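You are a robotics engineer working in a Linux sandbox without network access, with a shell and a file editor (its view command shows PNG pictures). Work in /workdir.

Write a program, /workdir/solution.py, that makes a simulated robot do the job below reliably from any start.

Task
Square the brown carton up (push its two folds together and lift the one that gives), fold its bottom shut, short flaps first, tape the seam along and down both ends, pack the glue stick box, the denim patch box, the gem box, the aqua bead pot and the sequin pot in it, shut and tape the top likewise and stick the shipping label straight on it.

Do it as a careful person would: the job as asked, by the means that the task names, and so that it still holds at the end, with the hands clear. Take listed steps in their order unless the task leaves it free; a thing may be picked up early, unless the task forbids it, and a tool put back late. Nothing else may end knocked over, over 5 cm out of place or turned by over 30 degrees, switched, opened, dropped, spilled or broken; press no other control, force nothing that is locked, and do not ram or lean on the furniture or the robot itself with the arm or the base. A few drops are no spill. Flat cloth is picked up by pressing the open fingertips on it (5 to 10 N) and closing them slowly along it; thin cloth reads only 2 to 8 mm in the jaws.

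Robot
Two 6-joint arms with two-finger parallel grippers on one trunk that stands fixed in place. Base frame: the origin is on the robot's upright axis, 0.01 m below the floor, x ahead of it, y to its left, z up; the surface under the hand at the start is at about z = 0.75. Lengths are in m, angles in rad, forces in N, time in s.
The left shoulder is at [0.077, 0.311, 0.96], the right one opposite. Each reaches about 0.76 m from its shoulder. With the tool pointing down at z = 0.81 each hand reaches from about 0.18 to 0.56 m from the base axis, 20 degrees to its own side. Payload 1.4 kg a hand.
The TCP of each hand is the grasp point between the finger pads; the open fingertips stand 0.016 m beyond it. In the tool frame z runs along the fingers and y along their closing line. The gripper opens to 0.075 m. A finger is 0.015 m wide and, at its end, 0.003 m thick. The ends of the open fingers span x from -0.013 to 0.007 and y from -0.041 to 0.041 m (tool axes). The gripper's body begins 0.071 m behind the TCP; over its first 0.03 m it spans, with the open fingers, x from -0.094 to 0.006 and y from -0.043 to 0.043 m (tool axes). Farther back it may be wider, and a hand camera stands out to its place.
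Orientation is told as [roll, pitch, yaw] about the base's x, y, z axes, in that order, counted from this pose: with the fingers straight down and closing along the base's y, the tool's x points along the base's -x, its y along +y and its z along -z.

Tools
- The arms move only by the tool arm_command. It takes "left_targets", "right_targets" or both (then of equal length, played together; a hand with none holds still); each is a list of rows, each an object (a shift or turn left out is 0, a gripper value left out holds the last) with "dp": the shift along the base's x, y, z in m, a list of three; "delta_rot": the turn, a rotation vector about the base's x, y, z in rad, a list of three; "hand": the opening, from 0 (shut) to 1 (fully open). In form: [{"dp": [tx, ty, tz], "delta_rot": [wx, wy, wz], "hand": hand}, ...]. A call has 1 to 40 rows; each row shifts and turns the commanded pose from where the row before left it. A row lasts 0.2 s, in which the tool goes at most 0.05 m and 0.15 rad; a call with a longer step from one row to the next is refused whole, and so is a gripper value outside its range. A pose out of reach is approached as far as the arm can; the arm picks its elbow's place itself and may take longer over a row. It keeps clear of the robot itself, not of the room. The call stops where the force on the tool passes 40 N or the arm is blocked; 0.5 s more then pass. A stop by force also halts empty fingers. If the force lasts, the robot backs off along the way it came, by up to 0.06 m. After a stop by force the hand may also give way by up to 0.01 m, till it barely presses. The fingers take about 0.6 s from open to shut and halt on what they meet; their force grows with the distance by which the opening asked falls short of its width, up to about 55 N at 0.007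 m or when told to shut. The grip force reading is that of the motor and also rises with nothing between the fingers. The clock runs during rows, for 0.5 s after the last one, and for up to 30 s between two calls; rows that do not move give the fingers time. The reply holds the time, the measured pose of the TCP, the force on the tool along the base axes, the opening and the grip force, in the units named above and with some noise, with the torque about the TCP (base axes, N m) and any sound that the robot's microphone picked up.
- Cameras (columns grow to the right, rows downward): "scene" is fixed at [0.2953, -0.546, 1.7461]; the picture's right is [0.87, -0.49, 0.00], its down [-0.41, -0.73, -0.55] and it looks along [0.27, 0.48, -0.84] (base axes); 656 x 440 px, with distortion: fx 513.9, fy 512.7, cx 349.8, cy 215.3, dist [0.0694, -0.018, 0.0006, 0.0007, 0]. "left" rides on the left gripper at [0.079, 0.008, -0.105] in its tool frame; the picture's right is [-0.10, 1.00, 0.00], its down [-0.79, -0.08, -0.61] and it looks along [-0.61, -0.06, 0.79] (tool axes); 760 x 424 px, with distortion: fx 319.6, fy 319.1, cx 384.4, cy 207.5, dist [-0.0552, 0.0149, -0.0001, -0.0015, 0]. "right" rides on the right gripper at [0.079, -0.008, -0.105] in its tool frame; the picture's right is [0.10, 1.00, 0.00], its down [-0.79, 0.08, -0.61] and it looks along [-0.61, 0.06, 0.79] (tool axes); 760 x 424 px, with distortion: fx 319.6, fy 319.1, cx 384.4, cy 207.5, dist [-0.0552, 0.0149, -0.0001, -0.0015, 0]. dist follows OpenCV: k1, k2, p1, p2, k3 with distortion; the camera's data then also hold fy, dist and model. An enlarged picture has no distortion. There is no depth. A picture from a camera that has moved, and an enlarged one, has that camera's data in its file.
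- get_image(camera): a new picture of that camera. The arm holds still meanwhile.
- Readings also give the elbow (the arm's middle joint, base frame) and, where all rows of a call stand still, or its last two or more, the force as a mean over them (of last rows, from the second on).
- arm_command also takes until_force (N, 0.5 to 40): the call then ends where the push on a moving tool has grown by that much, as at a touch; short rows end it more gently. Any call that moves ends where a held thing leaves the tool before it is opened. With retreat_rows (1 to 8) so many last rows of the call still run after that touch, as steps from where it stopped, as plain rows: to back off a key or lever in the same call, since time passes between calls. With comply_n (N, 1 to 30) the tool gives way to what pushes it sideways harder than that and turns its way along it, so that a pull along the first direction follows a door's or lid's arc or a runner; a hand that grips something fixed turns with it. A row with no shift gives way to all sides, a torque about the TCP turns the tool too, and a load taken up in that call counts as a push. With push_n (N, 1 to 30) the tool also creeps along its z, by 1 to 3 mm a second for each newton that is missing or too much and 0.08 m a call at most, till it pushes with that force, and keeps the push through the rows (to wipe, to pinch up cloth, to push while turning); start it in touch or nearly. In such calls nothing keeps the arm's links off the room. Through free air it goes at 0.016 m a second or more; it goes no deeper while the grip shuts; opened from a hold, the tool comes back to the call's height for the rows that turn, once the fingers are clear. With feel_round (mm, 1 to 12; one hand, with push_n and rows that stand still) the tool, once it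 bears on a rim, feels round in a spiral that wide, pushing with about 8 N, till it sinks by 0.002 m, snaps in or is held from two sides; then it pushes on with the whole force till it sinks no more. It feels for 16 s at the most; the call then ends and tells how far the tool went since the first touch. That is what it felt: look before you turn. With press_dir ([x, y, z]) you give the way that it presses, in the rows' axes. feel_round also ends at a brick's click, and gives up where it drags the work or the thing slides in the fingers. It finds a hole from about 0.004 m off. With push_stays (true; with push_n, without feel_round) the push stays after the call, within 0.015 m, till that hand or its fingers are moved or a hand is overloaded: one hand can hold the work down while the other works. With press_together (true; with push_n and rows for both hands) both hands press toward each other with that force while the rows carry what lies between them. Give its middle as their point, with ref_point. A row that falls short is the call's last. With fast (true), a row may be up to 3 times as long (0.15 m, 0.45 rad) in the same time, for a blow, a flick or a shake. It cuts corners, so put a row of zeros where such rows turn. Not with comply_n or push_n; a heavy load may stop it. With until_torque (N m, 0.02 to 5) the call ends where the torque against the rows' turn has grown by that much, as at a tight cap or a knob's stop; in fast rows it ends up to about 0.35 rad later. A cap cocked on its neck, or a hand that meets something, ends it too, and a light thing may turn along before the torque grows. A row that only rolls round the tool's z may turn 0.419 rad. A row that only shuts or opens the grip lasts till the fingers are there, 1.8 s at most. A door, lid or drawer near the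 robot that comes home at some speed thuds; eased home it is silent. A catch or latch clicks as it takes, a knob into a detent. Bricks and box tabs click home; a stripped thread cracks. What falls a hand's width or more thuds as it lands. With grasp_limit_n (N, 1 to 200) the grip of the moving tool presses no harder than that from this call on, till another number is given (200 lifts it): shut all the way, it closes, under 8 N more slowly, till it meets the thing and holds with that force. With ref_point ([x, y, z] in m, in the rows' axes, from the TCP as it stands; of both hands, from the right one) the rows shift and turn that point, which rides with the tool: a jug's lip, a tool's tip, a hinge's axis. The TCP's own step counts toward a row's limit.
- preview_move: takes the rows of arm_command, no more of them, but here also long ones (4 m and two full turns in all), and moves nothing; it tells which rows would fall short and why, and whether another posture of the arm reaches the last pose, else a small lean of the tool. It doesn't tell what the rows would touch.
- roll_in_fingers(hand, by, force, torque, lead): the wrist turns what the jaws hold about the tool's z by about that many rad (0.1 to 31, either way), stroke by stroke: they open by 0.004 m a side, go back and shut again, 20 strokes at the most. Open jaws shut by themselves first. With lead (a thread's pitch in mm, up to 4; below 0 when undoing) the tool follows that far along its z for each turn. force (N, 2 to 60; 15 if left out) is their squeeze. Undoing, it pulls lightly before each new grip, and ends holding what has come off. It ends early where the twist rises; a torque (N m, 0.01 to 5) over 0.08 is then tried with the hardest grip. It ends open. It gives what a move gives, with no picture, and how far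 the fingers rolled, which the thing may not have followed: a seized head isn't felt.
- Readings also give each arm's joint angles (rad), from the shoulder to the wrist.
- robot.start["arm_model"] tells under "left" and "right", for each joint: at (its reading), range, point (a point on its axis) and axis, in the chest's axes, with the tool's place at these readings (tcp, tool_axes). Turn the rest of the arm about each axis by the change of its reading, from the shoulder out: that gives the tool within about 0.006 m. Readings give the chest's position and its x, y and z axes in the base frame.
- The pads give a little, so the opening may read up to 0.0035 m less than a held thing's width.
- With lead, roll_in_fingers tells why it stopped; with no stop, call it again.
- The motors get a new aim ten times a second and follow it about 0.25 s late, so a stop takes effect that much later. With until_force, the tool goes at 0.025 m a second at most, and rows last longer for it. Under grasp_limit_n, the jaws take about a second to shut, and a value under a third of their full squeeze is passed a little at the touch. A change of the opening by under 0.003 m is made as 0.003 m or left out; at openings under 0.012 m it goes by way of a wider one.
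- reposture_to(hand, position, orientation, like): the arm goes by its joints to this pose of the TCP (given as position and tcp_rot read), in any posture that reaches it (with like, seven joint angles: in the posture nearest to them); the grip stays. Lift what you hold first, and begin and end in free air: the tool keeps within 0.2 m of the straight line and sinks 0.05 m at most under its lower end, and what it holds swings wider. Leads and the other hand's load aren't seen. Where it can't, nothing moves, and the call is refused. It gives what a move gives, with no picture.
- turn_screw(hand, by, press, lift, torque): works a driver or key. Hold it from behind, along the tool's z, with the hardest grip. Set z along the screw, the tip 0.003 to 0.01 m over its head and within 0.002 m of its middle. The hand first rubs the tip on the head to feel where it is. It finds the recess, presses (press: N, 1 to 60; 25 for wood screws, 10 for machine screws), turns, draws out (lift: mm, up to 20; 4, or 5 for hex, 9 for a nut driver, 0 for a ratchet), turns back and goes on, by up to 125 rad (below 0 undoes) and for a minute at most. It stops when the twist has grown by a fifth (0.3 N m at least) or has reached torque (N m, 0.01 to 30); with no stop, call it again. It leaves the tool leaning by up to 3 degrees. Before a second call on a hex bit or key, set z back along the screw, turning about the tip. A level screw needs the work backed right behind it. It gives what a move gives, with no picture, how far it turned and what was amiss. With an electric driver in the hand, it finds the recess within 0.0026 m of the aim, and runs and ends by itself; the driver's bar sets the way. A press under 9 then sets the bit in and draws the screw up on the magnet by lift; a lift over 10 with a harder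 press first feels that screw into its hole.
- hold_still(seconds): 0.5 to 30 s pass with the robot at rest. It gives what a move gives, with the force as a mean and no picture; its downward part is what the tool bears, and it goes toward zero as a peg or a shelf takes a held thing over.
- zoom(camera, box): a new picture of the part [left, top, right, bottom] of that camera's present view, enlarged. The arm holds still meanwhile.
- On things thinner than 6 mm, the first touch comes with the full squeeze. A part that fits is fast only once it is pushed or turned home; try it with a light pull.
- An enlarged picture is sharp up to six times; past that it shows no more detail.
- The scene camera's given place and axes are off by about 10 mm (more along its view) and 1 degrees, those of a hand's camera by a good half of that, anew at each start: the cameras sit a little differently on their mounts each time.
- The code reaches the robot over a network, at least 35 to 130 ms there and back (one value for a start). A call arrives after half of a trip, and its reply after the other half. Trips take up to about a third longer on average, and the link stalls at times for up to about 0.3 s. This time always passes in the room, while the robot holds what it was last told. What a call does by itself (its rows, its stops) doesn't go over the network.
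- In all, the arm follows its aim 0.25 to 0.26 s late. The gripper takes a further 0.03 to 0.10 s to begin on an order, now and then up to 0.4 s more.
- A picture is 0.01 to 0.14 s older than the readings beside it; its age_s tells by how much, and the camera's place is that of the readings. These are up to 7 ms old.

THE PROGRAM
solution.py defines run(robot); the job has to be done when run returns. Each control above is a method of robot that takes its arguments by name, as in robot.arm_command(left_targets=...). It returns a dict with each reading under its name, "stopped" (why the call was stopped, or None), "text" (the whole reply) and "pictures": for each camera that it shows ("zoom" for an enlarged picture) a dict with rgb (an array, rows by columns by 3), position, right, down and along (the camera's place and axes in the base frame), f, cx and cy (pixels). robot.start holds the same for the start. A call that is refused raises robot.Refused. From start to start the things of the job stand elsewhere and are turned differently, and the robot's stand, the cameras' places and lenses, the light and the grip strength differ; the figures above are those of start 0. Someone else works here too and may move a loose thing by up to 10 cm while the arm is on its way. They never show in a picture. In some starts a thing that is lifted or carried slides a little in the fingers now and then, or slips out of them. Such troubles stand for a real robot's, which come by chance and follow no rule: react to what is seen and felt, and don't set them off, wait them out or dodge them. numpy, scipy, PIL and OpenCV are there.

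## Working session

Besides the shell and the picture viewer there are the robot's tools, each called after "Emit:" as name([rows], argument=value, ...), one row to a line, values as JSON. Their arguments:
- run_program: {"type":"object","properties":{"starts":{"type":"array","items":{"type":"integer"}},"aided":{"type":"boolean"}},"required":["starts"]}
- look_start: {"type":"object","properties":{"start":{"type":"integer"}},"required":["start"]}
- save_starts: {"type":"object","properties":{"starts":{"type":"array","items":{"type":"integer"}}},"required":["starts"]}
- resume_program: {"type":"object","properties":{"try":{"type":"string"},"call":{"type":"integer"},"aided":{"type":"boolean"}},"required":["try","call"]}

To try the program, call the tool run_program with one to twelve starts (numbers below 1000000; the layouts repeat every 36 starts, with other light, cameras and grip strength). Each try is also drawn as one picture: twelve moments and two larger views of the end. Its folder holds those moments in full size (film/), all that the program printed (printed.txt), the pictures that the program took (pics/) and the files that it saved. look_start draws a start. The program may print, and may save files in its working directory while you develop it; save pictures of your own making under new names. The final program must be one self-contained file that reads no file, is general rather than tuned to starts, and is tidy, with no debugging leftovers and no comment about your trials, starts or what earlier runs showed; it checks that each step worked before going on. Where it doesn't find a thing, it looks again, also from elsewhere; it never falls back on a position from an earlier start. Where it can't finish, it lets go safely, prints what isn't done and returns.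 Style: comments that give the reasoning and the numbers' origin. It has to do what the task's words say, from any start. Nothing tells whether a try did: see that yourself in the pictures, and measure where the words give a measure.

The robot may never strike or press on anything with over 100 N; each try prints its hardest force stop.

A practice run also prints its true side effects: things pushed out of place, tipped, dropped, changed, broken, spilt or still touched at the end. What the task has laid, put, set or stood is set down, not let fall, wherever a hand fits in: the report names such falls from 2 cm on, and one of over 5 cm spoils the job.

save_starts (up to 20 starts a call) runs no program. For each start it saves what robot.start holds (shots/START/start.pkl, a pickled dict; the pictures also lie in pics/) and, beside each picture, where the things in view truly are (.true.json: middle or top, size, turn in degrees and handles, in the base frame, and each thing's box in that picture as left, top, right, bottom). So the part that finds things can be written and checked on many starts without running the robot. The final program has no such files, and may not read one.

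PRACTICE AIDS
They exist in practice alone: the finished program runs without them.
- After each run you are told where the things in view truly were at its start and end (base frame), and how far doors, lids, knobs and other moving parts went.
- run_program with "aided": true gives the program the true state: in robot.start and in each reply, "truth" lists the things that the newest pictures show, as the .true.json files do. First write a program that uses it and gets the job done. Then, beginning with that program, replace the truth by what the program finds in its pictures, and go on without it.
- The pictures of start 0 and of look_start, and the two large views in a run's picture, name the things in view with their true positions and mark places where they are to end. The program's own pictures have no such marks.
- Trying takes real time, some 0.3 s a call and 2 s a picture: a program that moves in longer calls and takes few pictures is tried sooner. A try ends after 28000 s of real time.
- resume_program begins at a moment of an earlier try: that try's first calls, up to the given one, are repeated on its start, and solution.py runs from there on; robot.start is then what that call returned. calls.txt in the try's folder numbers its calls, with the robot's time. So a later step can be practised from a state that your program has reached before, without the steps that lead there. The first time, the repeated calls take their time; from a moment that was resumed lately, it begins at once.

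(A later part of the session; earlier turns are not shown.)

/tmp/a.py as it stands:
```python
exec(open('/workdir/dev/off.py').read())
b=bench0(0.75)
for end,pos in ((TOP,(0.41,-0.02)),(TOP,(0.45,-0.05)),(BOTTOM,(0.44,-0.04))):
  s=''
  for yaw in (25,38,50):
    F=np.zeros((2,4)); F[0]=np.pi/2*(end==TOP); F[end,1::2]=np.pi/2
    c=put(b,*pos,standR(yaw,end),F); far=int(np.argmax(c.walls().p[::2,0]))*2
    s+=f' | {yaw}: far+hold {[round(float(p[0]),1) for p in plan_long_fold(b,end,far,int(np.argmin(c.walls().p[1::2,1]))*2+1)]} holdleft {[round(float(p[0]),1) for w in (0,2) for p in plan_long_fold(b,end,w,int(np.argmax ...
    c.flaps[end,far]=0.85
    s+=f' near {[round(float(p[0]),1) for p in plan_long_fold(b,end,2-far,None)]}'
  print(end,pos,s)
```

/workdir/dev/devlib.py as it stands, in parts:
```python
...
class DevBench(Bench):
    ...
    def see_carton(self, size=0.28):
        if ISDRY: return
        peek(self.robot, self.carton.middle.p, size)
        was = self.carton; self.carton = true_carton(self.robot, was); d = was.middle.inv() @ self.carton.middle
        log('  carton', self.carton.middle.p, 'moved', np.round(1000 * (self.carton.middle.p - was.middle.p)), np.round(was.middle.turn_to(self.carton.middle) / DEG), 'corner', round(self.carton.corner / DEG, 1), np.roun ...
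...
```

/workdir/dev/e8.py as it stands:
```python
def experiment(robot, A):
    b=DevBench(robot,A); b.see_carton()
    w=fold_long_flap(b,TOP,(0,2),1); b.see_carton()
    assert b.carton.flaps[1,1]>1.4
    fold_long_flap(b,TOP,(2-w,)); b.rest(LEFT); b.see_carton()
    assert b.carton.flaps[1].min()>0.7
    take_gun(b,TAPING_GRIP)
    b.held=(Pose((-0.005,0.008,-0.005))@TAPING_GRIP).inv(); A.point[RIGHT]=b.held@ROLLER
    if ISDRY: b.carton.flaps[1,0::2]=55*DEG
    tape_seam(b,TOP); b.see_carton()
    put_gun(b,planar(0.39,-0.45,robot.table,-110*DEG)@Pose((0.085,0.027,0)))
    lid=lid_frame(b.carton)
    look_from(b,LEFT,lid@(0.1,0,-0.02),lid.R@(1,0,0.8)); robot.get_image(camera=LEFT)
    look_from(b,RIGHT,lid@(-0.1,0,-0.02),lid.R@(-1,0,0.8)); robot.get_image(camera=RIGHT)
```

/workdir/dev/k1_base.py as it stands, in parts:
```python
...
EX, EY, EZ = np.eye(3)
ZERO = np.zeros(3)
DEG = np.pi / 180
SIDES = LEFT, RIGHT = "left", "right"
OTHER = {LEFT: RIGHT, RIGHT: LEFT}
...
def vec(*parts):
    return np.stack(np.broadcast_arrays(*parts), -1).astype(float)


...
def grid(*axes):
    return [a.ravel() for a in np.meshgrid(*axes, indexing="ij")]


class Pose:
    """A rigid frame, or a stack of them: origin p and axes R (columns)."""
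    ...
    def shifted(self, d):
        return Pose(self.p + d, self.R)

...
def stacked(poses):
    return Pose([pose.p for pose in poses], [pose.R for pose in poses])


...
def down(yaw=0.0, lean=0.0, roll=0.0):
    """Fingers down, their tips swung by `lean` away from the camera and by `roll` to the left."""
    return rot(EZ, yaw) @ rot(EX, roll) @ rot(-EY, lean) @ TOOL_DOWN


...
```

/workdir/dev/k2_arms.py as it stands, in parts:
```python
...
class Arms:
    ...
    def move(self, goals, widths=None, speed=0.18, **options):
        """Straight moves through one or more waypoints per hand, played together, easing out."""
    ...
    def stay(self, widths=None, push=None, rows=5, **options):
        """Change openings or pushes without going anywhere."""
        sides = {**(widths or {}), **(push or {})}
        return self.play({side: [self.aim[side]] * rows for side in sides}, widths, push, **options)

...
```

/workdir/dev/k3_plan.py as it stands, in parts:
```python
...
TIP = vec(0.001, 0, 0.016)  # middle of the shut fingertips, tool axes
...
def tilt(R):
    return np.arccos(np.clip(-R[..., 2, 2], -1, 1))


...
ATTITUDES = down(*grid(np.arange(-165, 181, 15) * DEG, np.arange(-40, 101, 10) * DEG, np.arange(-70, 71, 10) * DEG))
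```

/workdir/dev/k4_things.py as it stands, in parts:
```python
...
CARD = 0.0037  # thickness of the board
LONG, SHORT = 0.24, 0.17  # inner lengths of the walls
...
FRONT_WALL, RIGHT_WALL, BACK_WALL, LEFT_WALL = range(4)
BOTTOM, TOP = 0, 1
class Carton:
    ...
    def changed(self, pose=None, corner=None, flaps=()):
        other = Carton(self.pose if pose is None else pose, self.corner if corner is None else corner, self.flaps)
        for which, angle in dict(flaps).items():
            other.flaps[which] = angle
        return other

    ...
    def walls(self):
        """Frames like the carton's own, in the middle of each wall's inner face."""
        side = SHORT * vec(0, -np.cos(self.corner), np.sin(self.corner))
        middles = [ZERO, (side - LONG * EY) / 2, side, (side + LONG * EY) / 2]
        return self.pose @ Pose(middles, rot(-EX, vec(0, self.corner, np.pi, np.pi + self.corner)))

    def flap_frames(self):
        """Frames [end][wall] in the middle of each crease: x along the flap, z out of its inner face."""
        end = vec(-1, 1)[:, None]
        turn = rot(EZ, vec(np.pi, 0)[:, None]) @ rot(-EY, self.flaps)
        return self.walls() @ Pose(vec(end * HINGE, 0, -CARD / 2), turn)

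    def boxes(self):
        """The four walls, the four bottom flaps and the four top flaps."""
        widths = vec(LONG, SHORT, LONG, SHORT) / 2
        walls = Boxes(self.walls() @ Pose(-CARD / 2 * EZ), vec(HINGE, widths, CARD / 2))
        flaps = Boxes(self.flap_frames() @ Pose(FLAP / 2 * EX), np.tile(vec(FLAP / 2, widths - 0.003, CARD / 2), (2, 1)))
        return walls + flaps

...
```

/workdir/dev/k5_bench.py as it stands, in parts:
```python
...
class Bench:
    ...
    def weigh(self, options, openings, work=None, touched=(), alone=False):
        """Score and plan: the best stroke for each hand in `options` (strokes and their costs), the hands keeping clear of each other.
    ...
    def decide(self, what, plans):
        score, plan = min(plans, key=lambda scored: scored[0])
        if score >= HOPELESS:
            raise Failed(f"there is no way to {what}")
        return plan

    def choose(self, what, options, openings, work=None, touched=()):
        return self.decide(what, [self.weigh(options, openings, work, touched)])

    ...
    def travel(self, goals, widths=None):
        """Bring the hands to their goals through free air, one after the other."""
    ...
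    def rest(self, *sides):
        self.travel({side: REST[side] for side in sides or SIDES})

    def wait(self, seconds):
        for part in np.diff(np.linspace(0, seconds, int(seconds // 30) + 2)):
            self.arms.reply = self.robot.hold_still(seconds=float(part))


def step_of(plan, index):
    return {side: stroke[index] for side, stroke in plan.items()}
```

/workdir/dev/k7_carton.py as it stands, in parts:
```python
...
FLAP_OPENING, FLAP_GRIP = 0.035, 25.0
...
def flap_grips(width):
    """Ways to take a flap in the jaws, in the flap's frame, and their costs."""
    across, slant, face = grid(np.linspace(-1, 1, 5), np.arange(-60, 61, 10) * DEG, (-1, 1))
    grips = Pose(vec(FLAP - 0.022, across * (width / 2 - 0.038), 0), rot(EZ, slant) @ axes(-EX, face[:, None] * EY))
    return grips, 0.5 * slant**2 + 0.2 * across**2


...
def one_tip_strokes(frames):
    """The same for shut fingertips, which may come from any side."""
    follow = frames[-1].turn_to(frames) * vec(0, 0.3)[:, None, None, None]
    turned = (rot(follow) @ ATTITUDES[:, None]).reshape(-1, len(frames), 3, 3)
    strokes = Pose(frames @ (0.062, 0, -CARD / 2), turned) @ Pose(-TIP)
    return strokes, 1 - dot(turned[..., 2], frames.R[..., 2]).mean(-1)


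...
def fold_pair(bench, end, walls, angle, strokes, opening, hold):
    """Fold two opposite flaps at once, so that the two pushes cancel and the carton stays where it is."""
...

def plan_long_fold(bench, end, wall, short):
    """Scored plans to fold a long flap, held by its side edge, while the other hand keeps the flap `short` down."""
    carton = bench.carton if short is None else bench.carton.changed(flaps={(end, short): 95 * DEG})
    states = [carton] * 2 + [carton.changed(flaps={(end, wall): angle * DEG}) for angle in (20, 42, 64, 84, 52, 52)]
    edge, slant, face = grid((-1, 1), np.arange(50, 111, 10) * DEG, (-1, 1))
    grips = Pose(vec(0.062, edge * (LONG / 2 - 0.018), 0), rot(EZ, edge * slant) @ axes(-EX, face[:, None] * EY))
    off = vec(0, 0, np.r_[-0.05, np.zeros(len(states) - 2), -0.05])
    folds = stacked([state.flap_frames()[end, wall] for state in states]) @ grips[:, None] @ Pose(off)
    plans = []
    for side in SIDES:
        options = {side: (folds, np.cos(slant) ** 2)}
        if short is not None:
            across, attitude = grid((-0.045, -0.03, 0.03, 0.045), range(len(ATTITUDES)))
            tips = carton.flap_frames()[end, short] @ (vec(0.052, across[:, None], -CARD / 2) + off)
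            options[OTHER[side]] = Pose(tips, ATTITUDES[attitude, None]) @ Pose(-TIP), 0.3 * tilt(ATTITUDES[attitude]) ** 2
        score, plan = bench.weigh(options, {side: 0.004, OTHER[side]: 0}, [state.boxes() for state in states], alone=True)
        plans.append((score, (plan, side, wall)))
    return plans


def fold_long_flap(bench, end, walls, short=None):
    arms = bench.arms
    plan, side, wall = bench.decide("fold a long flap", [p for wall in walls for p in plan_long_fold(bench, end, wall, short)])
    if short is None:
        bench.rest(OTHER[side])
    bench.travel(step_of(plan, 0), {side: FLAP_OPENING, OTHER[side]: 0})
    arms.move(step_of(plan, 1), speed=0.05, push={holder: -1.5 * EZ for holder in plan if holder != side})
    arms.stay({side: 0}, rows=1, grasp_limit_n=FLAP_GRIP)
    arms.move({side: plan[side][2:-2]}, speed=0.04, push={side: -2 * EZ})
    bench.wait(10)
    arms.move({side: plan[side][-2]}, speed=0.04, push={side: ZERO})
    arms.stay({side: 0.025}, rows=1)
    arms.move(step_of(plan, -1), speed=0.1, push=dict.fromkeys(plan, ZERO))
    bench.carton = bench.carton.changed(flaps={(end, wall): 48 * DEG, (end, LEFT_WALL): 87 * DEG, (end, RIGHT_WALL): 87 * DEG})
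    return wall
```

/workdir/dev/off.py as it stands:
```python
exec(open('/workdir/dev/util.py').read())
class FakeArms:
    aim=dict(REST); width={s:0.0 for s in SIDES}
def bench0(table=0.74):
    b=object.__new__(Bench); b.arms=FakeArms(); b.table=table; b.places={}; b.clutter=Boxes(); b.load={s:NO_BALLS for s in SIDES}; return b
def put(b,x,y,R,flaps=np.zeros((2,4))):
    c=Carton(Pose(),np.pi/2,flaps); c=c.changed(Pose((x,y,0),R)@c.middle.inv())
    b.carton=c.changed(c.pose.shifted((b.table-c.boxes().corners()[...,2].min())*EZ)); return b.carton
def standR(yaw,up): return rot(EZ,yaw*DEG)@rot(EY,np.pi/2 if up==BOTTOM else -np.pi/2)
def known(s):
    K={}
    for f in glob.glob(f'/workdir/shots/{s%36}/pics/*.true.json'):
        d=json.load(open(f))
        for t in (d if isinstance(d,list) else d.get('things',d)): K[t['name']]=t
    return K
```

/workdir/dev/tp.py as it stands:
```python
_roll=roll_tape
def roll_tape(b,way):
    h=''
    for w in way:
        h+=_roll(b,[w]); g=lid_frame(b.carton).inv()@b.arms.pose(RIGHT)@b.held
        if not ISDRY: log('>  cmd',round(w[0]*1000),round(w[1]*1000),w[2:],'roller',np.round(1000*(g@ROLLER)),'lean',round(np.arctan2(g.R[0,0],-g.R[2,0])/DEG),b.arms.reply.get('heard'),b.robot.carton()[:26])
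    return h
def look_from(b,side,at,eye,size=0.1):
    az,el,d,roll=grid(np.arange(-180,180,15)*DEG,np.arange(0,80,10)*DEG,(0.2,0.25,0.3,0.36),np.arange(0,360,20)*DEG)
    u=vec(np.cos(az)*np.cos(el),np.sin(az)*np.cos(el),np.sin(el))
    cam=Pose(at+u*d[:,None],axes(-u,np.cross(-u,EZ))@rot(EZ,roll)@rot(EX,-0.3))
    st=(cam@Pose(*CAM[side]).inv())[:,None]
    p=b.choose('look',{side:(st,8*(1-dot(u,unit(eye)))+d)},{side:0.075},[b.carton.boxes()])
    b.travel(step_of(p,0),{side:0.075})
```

```bash
cd /workdir && python3 - <<'E'
s=open('dev/k7_carton.py').read()
s=s[:s.index("def plan_long_fold")]+'''def plan_tuck(bench, end, wall, short):
    carton = bench.carton if short is None else bench.carton.changed(flaps={(end, short): 95 * DEG})
    states = [carton] * 2 + [carton.changed(flaps={(end, wall): angle * DEG}) for angle in (25, 50, 25, 25)]
    grips, cost = flap_grips(LONG)
    off = vec(0, 0, np.r_[-0.045, np.zeros(len(states) - 2), -0.045])
    folds = stacked([state.flap_frames()[end, wall] for state in states]) @ grips[:, None].shifted(-off[:, ::-1])
    plans = []
    for side in SIDES:
        options = {side: (folds, cost)}
        if short is not None:
            across, attitude = grid((-0.04, -0.025, 0.025, 0.04), range(len(ATTITUDES)))
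            tips = carton.flap_frames()[end, short] @ (vec(0.052, across[:, None], -CARD / 2) + off)
            options[OTHER[side]] = Pose(tips, ATTITUDES[attitude, None]) @ Pose(-TIP), 0.3 * tilt(ATTITUDES[attitude]) ** 2
        score, plan = bench.weigh(options, {side: 0.02, OTHER[side]: 0}, [state.boxes() for state in states], alone=True)
        plans.append((score, (plan, side, wall)))
    return plans


def tuck_long_flap(bench, end, walls, short=None):
    """Bend one of the long flaps in the jaws until it is over the short ones, and return which.

    A short flap that stands 10 degrees proud would jam it, so the other hand keeps the flap `short` down.
    """
    arms = bench.arms
    plan, side, wall = bench.decide("fold a long flap", [p for wall in walls for p in plan_tuck(bench, end, wall, short)])
    if short is None:
        bench.rest(OTHER[side])
    bench.travel(step_of(plan, 0), {side: FLAP_OPENING, OTHER[side]: 0})
    arms.move(step_of(plan, 1), speed=0.05, push={holder: -1.5 * EZ for holder in plan if holder != side})
    arms.stay({side: 0}, rows=1, grasp_limit_n=FLAP_GRIP)
    arms.move({side: plan[side][2:-2]}, speed=0.04, push={side: -2 * EZ})
    bench.wait(8)
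    arms.move({side: plan[side][-2]}, speed=0.04, push={side: ZERO})
    arms.stay({side: FLAP_OPENING}, rows=1)
    arms.move(step_of(plan, -1), speed=0.1, push=dict.fromkeys(plan, ZERO))
    bench.carton = bench.carton.changed(flaps={(end, wall): 23 * DEG, (end, LEFT_WALL): 86 * DEG, (end, RIGHT_WALL): 86 * DEG})
    return wall
'''
open('dev/k7_carton.py','w').write(s)
s=open('dev/e8.py').read()
s=s.replace("fold_long_flap(b,TOP,(2-w,))","tuck_long_flap(b,TOP,(2-w,)); b.see_carton(); fold_pair(b,TOP,(0,2),92*DEG,one_tip_strokes,0,15)").replace("fold_long_flap","tuck_long_flap")
open('dev/e8.py','w').write(s)
E
sed -i 's/plan_long_fold/plan_tuck/g; s/=0.85/=0.4/' /tmp/a.py; python3 /tmp/a.py; dev/B tp.py,e8.py 28 052 420 | head -9
```

```text
1 (0.41, -0.02)  | 25: far+hold [0.2, 40.0] holdleft [3.0, 40.0, 3.5, 40.0] near [9.1, 40.0] | 38: far+hold [0.3, 40.0] holdleft [1.1, 40.0, 1.9, 40.0] near [9.1, 40.0] | 50: far+hold [0.3, 40.1] holdleft [1.2, 40.0, 1.1, 40.0] near [6.5, 40.0]
1 (0.45, -0.05)  | 25: far+hold [0.3, 40.1] holdleft [3.1, 40.0, 3.5, 40.0] near [9.1, 40.0] | 38: far+hold [0.3, 40.2] holdleft [1.6, 40.0, 3.3, 40.0] near [9.1, 40.0] | 50: far+hold [0.4, 40.3] holdleft [1.7, 40.0, 2.4, 40.0] near [9.1, 40.0]
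0 (0.44, -0.04)  | 25: far+hold [0.5, 40.2] holdleft [3.7, 40.0, 3.3, 40.0] near [9.1, 40.0] | 38: far+hold [0.4, 40.4] holdleft [3.4, 40.0, 3.2, 40.0] near [9.1, 40.0] | 50: far+hold [0.3, 40.5] holdleft [3.3, 40.0, 2.6, 40.0] near [9.1, 40.0]
resume 052_start28 420
> fold a long flap scores [0.29, 0.54, 40.08]
>     left margin 0.31 z[ 0.22 -0.26 -0.94] cam[-0.61  0.71 -0.34] -> z[ 0.52 -0.   -0.85] cam[-0.5   0.81 -0.31]
>     right margin 0.36 z[-0.17  0.63 -0.75] cam[-0.98 -0.11  0.13] -> z[-0.17  0.63 -0.75] cam[-0.98 -0.11  0.13]
> fold a long flap scores [6.44, 40.0]
>     left margin 0.01 z[-0.01 -0.01 -1.  ] cam[-0.65  0.76  0.  ] -> z[-0.32 -0.28 -0.91] cam[-0.65  0.76  0.  ]
> fold the flaps scores [0.22]
>     left margin 0.25 z[-0.25 -0.8  -0.55] cam[ 0.34  0.46 -0.82] -> z[ 0.01 -0.58 -0.81] cam[ 0.58  0.66 -0.47]
>     right margin 0.31 z[ 0.59  0.61 -0.52] cam[-0.63  0.76  0.18] -> z[ 0.34  0.4  -0.85] cam[-0.57  0.81  0.15]
```

```bash
cd /workdir && python3 - <<'E'
s=open('dev/k7_carton.py').read()
s=s[:s.index("def plan_tuck")]+'''def plan_tuck(bench, end, wall, short):
    carton = bench.carton.changed(flaps={(end, short): 95 * DEG})
    states = [carton] * 2 + [carton.changed(flaps={(end, wall): angle * DEG}) for angle in (18, 36)]
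    grips, cost = flap_grips(LONG)
    off = vec(0.045, 0, 0, 0)
    folds = stacked([state.flap_frames()[end, wall] for state in states]) @ grips[:, None].shifted(vec(off, 0, 0))
    across, attitude = grid((-0.04, -0.025, 0.025, 0.04), range(len(ATTITUDES)))
    tips = carton.flap_frames()[end, short] @ vec(0.052, across[:, None], -CARD / 2 - off)
    holds = Pose(tips, ATTITUDES[attitude, None]) @ Pose(-TIP)
    score, plan = bench.weigh({LEFT: (folds, cost), RIGHT: (holds, 0.3 * tilt(ATTITUDES[attitude]) ** 2)},
                              {LEFT: 0.02, RIGHT: 0}, [state.boxes() for state in states])
    return score, (plan, states[-1])


def shut_flap(bench, end, wall, side):
    """Push a long flap shut and keep it pressed down. The other hand has hold of the carton and pushes back."""
    arms, carton, brace = bench.arms, bench.carton, OTHER[side]
    angles = np.linspace(carton.flaps[end, wall], np.pi / 2, 7)
    states = [carton.changed(flaps={(end, wall): angle}) for angle in np.r_[angles[0] - 25 * DEG, angles]]
    frames = stacked([state.flap_frames()[end, wall] for state in states])
    plan = bench.choose("shut a long flap", {side: one_tip_strokes(frames)}, {side: 0}, [state.boxes() for state in states[1:2] + states[1:]])
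    bench.travel(step_of(plan, 0), {side: 0})
    for k, force in enumerate((0, 2, 3, 3.5, 4, 4.5, 5), 1):
        push = force * frames.R[k, :, 2]
        arms.move(step_of(plan, k), speed=0.05, push={side: push, brace: (*-0.8 * push[:2], arms.push[brace][2])})
    arms.stay(push={side: -12 * EZ}, rows=3)
    bench.carton = states[-1]


def fold_long_flaps(bench, end, short):
    """A short flap that stands 10 degrees proud would jam the long ones, so the flap `short` is held down at first."""
    arms = bench.arms
    near, far = sorted((FRONT_WALL, BACK_WALL), key=lambda wall: bench.carton.walls().p[wall, 0])
    plan, tucked = bench.decide("fold a long flap", [plan_tuck(bench, end, far, short)])
    bench.travel(step_of(plan, 0), {LEFT: FLAP_OPENING, RIGHT: 0})
    arms.move(step_of(plan, 1), speed=0.05, push={RIGHT: -1.5 * EZ})
    arms.stay({LEFT: 0}, rows=1, grasp_limit_n=FLAP_GRIP)
    arms.move({LEFT: plan[LEFT][2:]}, speed=0.04, push={LEFT: -3 * EZ})
    arms.move({RIGHT: plan[RIGHT][0]}, speed=0.1, push={RIGHT: ZERO})
    bench.carton = tucked
    shut_flap(bench, end, near, RIGHT)
    arms.move({LEFT: plan[LEFT][2]}, speed=0.05, push={LEFT: ZERO})
    arms.stay({LEFT: FLAP_OPENING}, rows=1)
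    arms.move({LEFT: plan[LEFT][2].shifted(0.04 * EZ)}, speed=0.1)
    bench.carton = bench.carton.changed(flaps={(end, far): 16 * DEG})
    shut_flap(bench, end, far, LEFT)
    bench.wait(20)
    bench.carton = bench.carton.changed(flaps={(end, near): 53 * DEG, (end, far): 53 * DEG})
    arms.move({side: arms.aim[side].shifted(0.065 * EZ - 0.03 * bench.carton.walls().R[wall, :, 2])
               for side, wall in zip(SIDES, (far, near))}, speed=0.06, push=dict.fromkeys(SIDES, ZERO))
'''
open('dev/k7_carton.py','w').write(s)
s=open('dev/e8.py').read()
s=s[:s.index("    w=tuck")]+"    fold_long_flaps(b,TOP,1); b.rest(LEFT); b.see_carton()\n"+s[s.index("    assert b.carton.flaps[1].min()"):]
open('dev/e8.py','w').write(s)
E
dev/B tp.py,e8.py 28 052 420 | head -9
```

```text
resume 052_start28 420
> fold a long flap scores [0.18]
>     left margin 0.31 z[ 0.22 -0.26 -0.94] cam[-0.61  0.71 -0.34] -> z[ 0.64  0.1  -0.76] cam[-0.46  0.84 -0.28]
>     right margin 0.26 z[-0.21  0.54 -0.81] cam[-0.95  0.08  0.3 ] -> z[-0.21  0.54 -0.81] cam[-0.95  0.08  0.3 ]
> shut a long flap scores [0.2]
>     right margin 0.25 z[ 0.58  0.65 -0.49] cam[-0.78  0.62 -0.09] -> z[ 0.58  0.65 -0.49] cam[-0.78  0.62 -0.09]
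> shut a long flap scores [0.19]
>     left margin 0.24 z[-0.2  -0.72 -0.66] cam[ 0.36  0.57 -0.74] -> z[ 0.11 -0.46 -0.88] cam[ 0.57  0.76 -0.32]
> hold the long flaps down scores [0.0]
```

Emit:
resume_program(try="052_start28", call=420, aided=true)

```text
start 28: the program ran to its end; ended at 1210 s after 34 calls; force stops 0; side effects: order carton back top is still touched; picture: runs/055_start28/film.png
truly, at the start (base frame, m): brown carton middle [0.493, 0.022, 0.75], turned -91.0 degrees; glue stick box middle [0.617, 0.331, 0.768], turned -80.0 degrees; brown carton inside top [0.449, 0.023, 0.836], turned -91.0 degrees; denim patch box middle [0.538, 0.317, 0.767], turned -80.0 degrees; gem box middle [0.458, 0.303, 0.769], turned -80.0 degrees; aqua bead pot middle [0.373, 0.334, 0.775], turned -80.0 degrees; sequin pot middle [0.389, 0.245, 0.775], turned -80.0 degrees; shipping label middle [0.673, -0.267, 0.823], turned -87.0 degrees; brown carton back bottom flap middle [0.396, -0.145, 0.76], turned to 0.0 degrees (shut 90.0, open 0.0); brown carton front bottom flap middle [0.4, 0.024, 0.75], turned to 0.0 degrees (shut 90.0, open 0.0); brown carton right bottom flap middle [0.399, -0.181, 0.753], turned to -0.0 degrees (shut 90.0, open 0.0); brown carton left bottom flap middle [0.404, 0.059, 0.757], turned to 0.0 degrees (shut 90.0, open 0.0); brown carton back wall middle [0.49, -0.147, 0.76], turned to 178.0 degrees (shut 90.0, open 0.0); brown carton right wall middle [0.489, -0.183, 0.753], turned to 2.0 degrees (shut 90.0, open 0.0); brown carton left wall middle [0.494, 0.057, 0.757], turned to 2.0 degrees (shut 90.0, open 0.0); brown carton back top flap middle [0.583, -0.15, 0.76], turned to 0.0 degrees (shut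 90.0, open 0.0)
truly, at the end (base frame, m): brown carton middle [0.479, 0.08, 0.8], turned -40.0 degrees; shipping label middle [0.673, -0.267, 0.823], turned -87.0 degrees; brown carton back top flap middle [0.367, -0.05, 0.894], turned to 1.8 degrees (shut 90.0, open 0.0); brown carton back wall middle [0.366, -0.051, 0.8], turned to 89.6 degrees (shut 90.0, open 0.0); brown carton left top flap middle [0.362, 0.065, 0.849], turned to 87.1 degrees (shut 90.0, open 0.0); brown carton right top flap middle [0.483, -0.036, 0.849], turned to 87.9 degrees (shut 90.0, open 0.0); brown carton front top flap middle [0.457, 0.054, 0.877], turned to 52.8 degrees (shut 90.0, open 0.0); brown carton back bottom flap middle [0.394, -0.018, 0.75], turned to 90.0 degrees (shut 90.0, open 0.0); brown carton left wall middle [0.329, 0.093, 0.8], turned to 90.4 degrees (shut 90.0, open 0.0); brown carton right wall middle [0.515, -0.065, 0.8], turned to 90.4 degrees (shut 90.0, open 0.0); order board middle [0.499, 0.311, 0.752], turned -80.0 degrees; label feeder middle [0.699, -0.266, 0.785], turned -87.0 degrees
truly, parts that move: brown carton back bottom flap turns from 90 (shut) to 0 (open) degrees: 0 at the start, 0 to 90 on the way, 90 at the end; brown carton front bottom flap turns from 90 (shut) to 0 (open) degrees: 0 at the start, 0 to 0 on the way, 0 at the end; brown carton right bottom flap turns from 90 (shut) to 0 (open) degrees: -0 at the start, -0 to -0 on the way, -0 at the end; brown carton left bottom flap turns from 90 (shut) to 0 (open) degrees: 0 at the start, 0 to 89.7 on the way, 89.7 at the end; brown carton back wall turns from 90 (shut) to 0 (open) degrees: 178 at the start, 89.2 to 178 on the way, 89.6 at the end; brown carton right wall turns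 from 90 (shut) to 0 (open) degrees: 2 at the start, 2 to 90.8 on the way, 90.4 at the end; brown carton left wall turns from 90 (shut) to 0 (open) degrees: 2 at the start, 2 to 90.8 on the way, 90.4 at the end; brown carton back top flap turns from 90 (shut) to 0 (open) degrees: 0 at the start, 0 to 14.6 on the way, 1.8 at the end
['assert b.carton.flaps[1].min()>0.7', 'AssertionError']
```

```bash
cd /workdir && G='^>  cmd|carton|L\[.*R\[|Err|Fail' N=80 W=260 dev/L "" 3 520 | sed -E 's/ w0.0//g; s/\| ([LR])\[[^]]*\]/\1/g'
```

```text
runs/055_start28
 carton [0.413 -0.018 0.8 ] moved [0. 0. -0.] [0. -0. -0.] corner 90.9 [[90, 90, 90, 90], [0, 72, 1, 86]]
#426 L e[-2 0 -5] r[0 1 0] F[12 -8 3] w35.0 R e[-3 2 -5] r[0 0 1] F[-2 0 5] C[0.48, 0.037, 0.8] y-49 lt=85 rt=98
#431 L e[-4 0 -2] r[-1 2 0] F[2 1 5] w3.0 R e[-1 0 -3] r[0 0 0] F[-7 -5 -1] C[0.477, 0.037, 0.8] y-48 bt=4 ft=34 lt=85 rt=87
#432 L e[-3 2 -3] r[-1 1 1] F[3 2 4] w3.0 R e[-5 -5 -14] r[-1 2 -1] F[-12 -8 2] C[0.479, 0.039, 0.8] y-48 bt=13 ft=35 lt=85 rt=87
#433 L e[1 9 -4] r[1 0 2] F[4 6 3] w3.0 R e[-7 -16 -26] r[-4 4 -3] F[-12 -11 4] C[0.483, 0.047, 0.8] y-46 bt=15 ft=37 lt=85 rt=87
#434 L e[5 16 -4] r[1 0 3] F[6 4 2] w3.0 R e[-17 -24 -42] r[-8 6 -3] F[-14 -11 5] C[0.487, 0.056, 0.8] y-45 bt=5 ft=38 lt=85 rt=87
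#435 L e[5 16 -5] r[1 0 3] F[6 3 3] w3.0 R e[-22 -32 -55] r[-11 7 -3] F[-13 -11 3] C[0.488, 0.057, 0.801] y-45 ft=38 lt=85 rt=87
#436 L e[6 18 -4] r[2 -1 3] F[3 4 2] w3.0 R e[-26 -35 -60] r[-13 6 -2] F[-12 -9 6] C[0.489, 0.059, 0.802] y-44 t91 ft=38 lt=85 rt=87
#437 L e[8 19 -3] r[2 -1 3] F[4 0 3] w3.0 R e[-27 -34 -60] r[-13 5 0] F[-7 -7 5] C[0.491, 0.061, 0.803] y-45 t91 ft=38 lt=85 rt=87
#443 L e[10 6 1] r[1 -2 1] F[13 0 2] R e[-21 -51 -76] r[-23 -1 2] F[-1 -2 3] C[0.489, 0.052, 0.801] y-46 ft=21 lt=85 rt=85
#444 L e[10 6 2] r[0 -2 1] F[14 0 3] R e[-20 -54 -77] r[-22 2 -2] F[-5 -2 3] C[0.487, 0.052, 0.803] y-46 t91 ft=31 lt=85 rt=86
#445 L e[10 6 1] r[0 -2 1] F[13 1 4] R e[-19 -54 -78] r[-23 2 -3] F[-4 -3 3] C[0.487, 0.052, 0.802] y-46 t91 ft=41 lt=86 rt=87
#446 L e[9 6 -1] r[1 -2 1] F[13 0 4] R e[-18 -54 -78] r[-23 2 -3] F[-5 -3 3] C[0.486, 0.053, 0.801] y-46 ft=53 lt=87 rt=88
#447 L e[9 5 -1] r[1 -1 1] F[12 -2 4] R e[-19 -54 -78] r[-23 2 -3] F[-5 -2 1] C[0.486, 0.053, 0.801] y-46 ft=63 lt=88 rt=88
#448 L e[9 5 2] r[1 -2 1] F[9 -1 5] R e[-24 -49 -76] r[-22 1 1] F[-3 -2 2] C[0.486, 0.053, 0.8] y-46 ft=72 lt=88 rt=89
#449 L e[8 4 3] r[0 -2 1] F[4 -2 7] R e[-26 -47 -76] r[-22 0 3] F[-2 -2 2] C[0.486, 0.053, 0.8] y-46 ft=83 lt=89 rt=89
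#451 hold t=1203.3 L e[8 5 -5] r[1 -2 1] F[2 1 11] R e[-27 -47 -76] r[-22 0 3] F[-2 -1 3]
#452 L e[0 2 -2] r[0 0 0] F[0 -2 -4] R e[-4 -2 -7] r[-1 1 0] F[-2 2 -6] C[0.479, 0.08, 0.8] y-40 ft=53 lt=87 rt=88
 carton [0.423 0.014 0.8 ] moved [9. 33. -0.] [-0. -0. 9.] corner 90.6 [[90, 90, 90, 90], [53, 88, 2, 87]]
 assert b.carton.flaps[1].min()>0.7
AssertionError
```

View /workdir/dev/m.png

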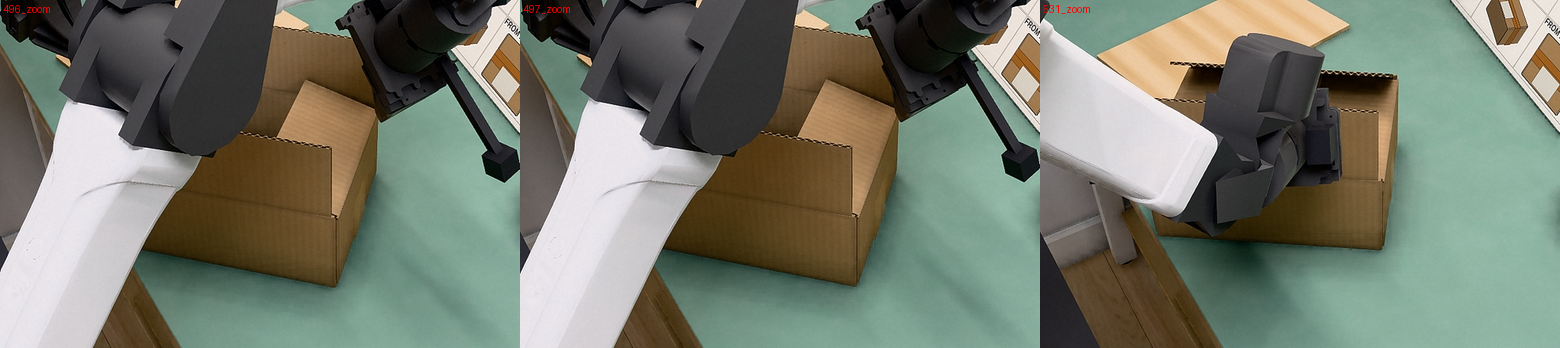

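```bash
cd /workdir
sed -i 's/enumerate((0, 2, 3, 3.5, 4, 4.5, 5), 1)/enumerate((0, 6, 7, 7, 7, 7, 7), 1)/' dev/k7_carton.py; dev/B tp.py,e8.py 28 052 420 | tail -1
```

```text
dry calls 77 worst margin (np.float64(0.069), 19, 'left', array([0.486, 0.069, 0.945]))
```

Emit:
resume_program(try="052_start28", call=420, aided=true)

```text
start 28: the program ran to its end; ended at 1336 s after 85 calls; force stops 0; side effects: none; picture: runs/056_start28/film.png
truly, at the start (base frame, m): brown carton middle [0.493, 0.022, 0.75], turned -91.0 degrees; glue stick box middle [0.617, 0.331, 0.768], turned -80.0 degrees; brown carton inside top [0.449, 0.023, 0.836], turned -91.0 degrees; denim patch box middle [0.538, 0.317, 0.767], turned -80.0 degrees; gem box middle [0.458, 0.303, 0.769], turned -80.0 degrees; aqua bead pot middle [0.373, 0.334, 0.775], turned -80.0 degrees; sequin pot middle [0.389, 0.245, 0.775], turned -80.0 degrees; shipping label middle [0.673, -0.267, 0.823], turned -87.0 degrees; brown carton back bottom flap middle [0.396, -0.145, 0.76], turned to 0.0 degrees (shut 90.0, open 0.0); brown carton front bottom flap middle [0.4, 0.024, 0.75], turned to 0.0 degrees (shut 90.0, open 0.0); brown carton right bottom flap middle [0.399, -0.181, 0.753], turned to -0.0 degrees (shut 90.0, open 0.0); brown carton left bottom flap middle [0.404, 0.059, 0.757], turned to 0.0 degrees (shut 90.0, open 0.0); brown carton back wall middle [0.49, -0.147, 0.76], turned to 178.0 degrees (shut 90.0, open 0.0); brown carton right wall middle [0.489, -0.183, 0.753], turned to 2.0 degrees (shut 90.0, open 0.0); brown carton left wall middle [0.494, 0.057, 0.757], turned to 2.0 degrees (shut 90.0, open 0.0); brown carton back top flap middle [0.583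, -0.15, 0.76], turned to 0.0 degrees (shut 90.0, open 0.0)
truly, at the end (base frame, m): brown carton middle [0.466, 0.041, 0.8], turned -49.0 degrees; shipping label middle [0.673, -0.267, 0.823], turned -87.0 degrees; brown carton right wall middle [0.479, -0.107, 0.8], turned to 90.5 degrees (shut 90.0, open 0.0); brown carton right top flap middle [0.452, -0.074, 0.847], turned to 90.0 degrees (shut 90.0, open 0.0); brown carton left wall middle [0.32, 0.078, 0.8], turned to 90.5 degrees (shut 90.0, open 0.0); brown carton left top flap middle [0.348, 0.045, 0.847], turned to 90.0 degrees (shut 90.0, open 0.0); brown carton left bottom flap middle [0.348, 0.045, 0.753], turned to 89.7 degrees (shut 90.0, open 0.0); brown carton back top flap middle [0.366, -0.043, 0.851], turned to 90.2 degrees (shut 90.0, open 0.0); brown carton front top flap middle [0.434, 0.013, 0.851], turned to 90.3 degrees (shut 90.0, open 0.0); brown carton back wall middle [0.334, -0.071, 0.8], turned to 89.5 degrees (shut 90.0, open 0.0); brown carton back bottom flap middle [0.366, -0.043, 0.75], turned to 90.0 degrees (shut 90.0, open 0.0); label feeder middle [0.699, -0.266, 0.785], turned -87.0 degrees; order board middle [0.499, 0.311, 0.752], turned -80.0 degrees; red tape gun middle [0.398, -0.503, 0.777], turned -109.0 degrees
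truly, parts that move: brown carton back bottom flap turns from 90 (shut) to 0 (open) degrees: 0 at the start, 0 to 90 on the way, 90 at the end; brown carton front bottom flap turns from 90 (shut) to 0 (open) degrees: 0 at the start, 0 to 0 on the way, 0 at the end; brown carton right bottom flap turns from 90 (shut) to 0 (open) degrees: -0 at the start, -0 to -0 on the way, -0 at the end; brown carton left bottom flap turns from 90 (shut) to 0 (open) degrees: 0 at the start, 0 to 89.7 on the way, 89.7 at the end; brown carton back wall turns from 90 (shut) to 0 (open) degrees: 178 at the start, 89.2 to 178 on the way, 89.5 at the end; brown carton right wall turns from 90 (shut) to 0 (open) degrees: 2 at the start, 2 to 90.8 on the way, 90.5 at the end; brown carton left wall turns from 90 (shut) to 0 (open) degrees: 2 at the start, 2 to 90.8 on the way, 90.5 at the end; brown carton back top flap turns from 90 (shut) to 0 (open) degrees: 0 at the start, 0 to 90.3 on the way, 90.2 at the end
```

```bash
cd /workdir && G='^>  cmd|carton|L\[.*R\[|Err|Fail' N=80 W=260 dev/L "" 3 520 | sed -E 's/ w0.0//g; s/\| ([LR])\[[^]]*\]/\1/g'
```

```text
runs/056_start28
 carton [0.413 -0.018 0.8 ] moved [0. 0. -0.] [0. -0. -0.] corner 90.9 [[90, 90, 90, 90], [0, 72, 1, 86]]
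#424 L e[-2 0 -5] r[0 1 0] F[14 -7 2] w35.0 R e[-3 3 -7] r[0 -1 1] F[0 1 5] C[0.48, 0.037, 0.8] y-49 lt=85 rt=99
#429 L e[-3 1 -3] r[-1 1 0] F[0 3 5] w3.0 R e[-3 0 -6] r[0 0 0] F[-6 -5 0]
#430 L e[-4 1 -3] r[-1 1 0] F[1 9 5] w3.0 R e[18 -15 -6] r[-2 -1 -8] F[-11 -7 2] C[0.478, 0.037, 0.8] y-48 bt=22 ft=35 lt=85 rt=87
#431 L e[-4 1 -3] r[-1 1 0] F[2 8 5] w3.0 R e[24 -17 -3] r[-3 -3 -8] F[-11 -6 5] C[0.478, 0.037, 0.8] y-48 bt=36 ft=35 lt=87 rt=87
#432 L e[-4 1 -4] r[-1 1 0] F[3 5 5] w3.0 R e[24 -17 -4] r[-5 -4 -7] F[-9 -6 5] C[0.478, 0.037, 0.8] y-48 bt=51 ft=35 lt=88 rt=87
#433 L e[-4 1 -4] r[-1 1 0] F[1 2 4] w3.0 R e[24 -17 -5] r[-6 -7 -6] F[-8 -5 6] C[0.478, 0.037, 0.8] y-48 bt=66 ft=35 lt=89 rt=88
#434 L e[-3 1 -4] r[-1 1 0] F[0 1 5] w3.0 R e[22 -18 -6] r[-8 -8 -4] F[-4 -4 7] C[0.478, 0.037, 0.8] y-48 bt=79 ft=35 lt=89 rt=89
#435 L e[-3 1 -4] r[-1 1 0] F[-2 -1 4] w3.0 R e[23 -16 -2] r[-8 -10 -2] F[-2 -4 10] C[0.478, 0.037, 0.8] y-48 bt=90 ft=35 lt=90 rt=90
#441 L e[1 2 -4] r[0 0 0] F[14 -2 1] R e[23 -14 -1] r[-11 -15 1] F[-3 -3 13]
#442 L e[-8 -3 -10] r[0 2 -1] F[15 0 2] R e[29 -17 -1] r[-9 -11 -4] F[-7 -2 8] C[0.478, 0.038, 0.8] y-48 bt=90 ft=38 lt=90 rt=90
#443 L e[-8 -4 -11] r[0 2 -1] F[14 0 4] R e[33 -19 -2] r[-10 -12 -6] F[-7 -1 10] C[0.477, 0.037, 0.8] y-47 bt=90 ft=49 lt=90 rt=90
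#444 L e[-6 -3 -11] r[0 1 -1] F[12 -1 4] R e[34 -20 -1] r[-11 -13 -5] F[-5 0 10] C[0.477, 0.037, 0.8] y-47 bt=90 ft=59 lt=90 rt=90
#445 L e[-5 -1 -8] r[0 1 0] F[10 -2 5] R e[34 -20 -1] r[-12 -15 -3] F[-2 1 10] C[0.477, 0.037, 0.8] y-47 bt=90 ft=68 lt=90 rt=90
#446 L e[-4 -1 -7] r[1 1 0] F[8 -2 6] R e[33 -18 -1] r[-13 -16 -2] F[1 2 11] C[0.477, 0.037, 0.8] y-47 bt=90 ft=79 lt=90 rt=90
#447 L e[-4 -1 -5] r[0 1 0] F[4 -2 6] R e[35 -19 0] r[-13 -17 -2] F[1 0 11] C[0.477, 0.037, 0.8] y-47 bt=90 ft=90 lt=90 rt=90
#449 hold t=1201.7 L e[-4 0 -5] r[1 1 0] F[2 0 13] R e[35 -19 0] r[-13 -17 -2] F[1 0 12] C[0.477, 0.038, 0.8] y-47 bt=90 ft=90 lt=90 rt=90
#450 L e[0 -2 -2] r[-1 0 0] F[-1 -1 -6] R e[0 -1 -4] r[-1 0 0] F[0 2 -5] C[0.469, 0.038, 0.8] y-50 bt=53 ft=53 lt=88 rt=88
 carton [0.403 -0.018 0.8 ] moved [-11. 1. 0.] [-0. -0. -0.] corner 90.6 [[90, 90, 90, 90], [53, 88, 53, 88]]
> steady the carton scores [0.47]
> cmd -171 -48 (40, 0, 0) roller [-141. 32. -42.] lean 46 None C[0.466, 0.041, 0.8] y-49 
> cmd -140 -50 (40, 0, 0) roller [-137. 3. -56.] lean 40 None C[0.466, 0.041, 0.8] y-49 
> cmd -136 -52 (40, 5.0, 0) roller [-138. 0. -56.] lean 40 rip C[0.466, 0.041, 0.8] y-49 
> cmd -136 -6 (40, 5.0, 0) roller [-138. 1. -13.] lean 40 snap, rip, rip C[0.466, 0.041, 0.8] y-49 
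> cmd -136 -6 (40, 0, 0) roller [-136. 2. -10.] lean 40 None C[0.466, 0.041, 0.8] y-49 
> cmd -134 14 (25, 0, 0) roller [-130. 3. 8.] lean 26 None C[0.466, 0.041, 0.8] y-49 
> cmd -116 14 (10, 0, 0) roller [-110. 4. 10.] lean 11 None C[0.466, 0.041, 0.8] y-49 
> cmd -114 12 (10, 0, -5.0) roller [-111. 2. 10.] lean 11 rip C[0.466, 0.041, 0.8] y-49 
> cmd -15 12 (10, 0, -5.0) roller [-24. -2. 10.] lean 9 rip, rip C[0.466, 0.041, 0.8] y-49 
> cmd 50 12 (10, 0, -5.0) roller [41. -2. 11.] lean 9 rip, rip C[0.466, 0.041, 0.8] y-49 
> cmd 118 12 (0, 0, -5.0) roller [113. 0. 10.] lean -1 rip, rip, rip C[0.466, 0.041, 0.8] y-49 
> cmd 118 12 (0, 0, 0) roller [118. 0. 11.] lean 0 None C[0.466, 0.041, 0.8] y-49 
> cmd 142 16 (-30, 0, 0) roller [145. 1. 10.] lean -30 None C[0.466, 0.041, 0.8] y-49 
> cmd 144 -12 (-54, 0, 0) roller [145. -0. -17.] lean -54 None C[0.466, 0.041, 0.8] y-49 
> cmd 136 -12 (-54, 0, 0) roller [139. -0. -16.] lean -54 None C[0.466, 0.041, 0.8] y-49 
> cmd 136 -12 (-54, -5.0, 0) roller [142. -2. -16.] lean -53 rip C[0.466, 0.041, 0.8] y-49 
> cmd 136 -62 (-54, -5.0, 0) roller [141. -2. -62.] lean -53 rip, snap, rip C[0.466, 0.041, 0.8] y-49 
> cmd 136 -70 (-50, -2, 0) roller [137. -0. -73.] lean -49 None C[0.466, 0.041, 0.8] y-49 
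> cmd 142 -70 (-22, -2, 0) roller [155. -10. -58.] lean -20 None C[0.466, 0.041, 0.8] y-49 
> cmd 166 -60 (-22, 0, 0) roller [169. -0. -55.] lean -21 None C[0.466, 0.041, 0.8] y-49 
> cmd 166 45 (-12, 0, 0) roller [165. 2. 39.] lean -12 snap C[0.466, 0.041, 0.8] y-49 
> cmd 0 50 (15, 0, 0) roller [0. 1. 44.] lean 15 None C[0.466, 0.041, 0.8] y-49 
 carton [0.4 -0.015 0.8 ] moved [-3. 3. -0.] [-0. 0. 0.] corner 90.6 [[90, 90, 90, 90], [90, 90, 90, 90]]
```

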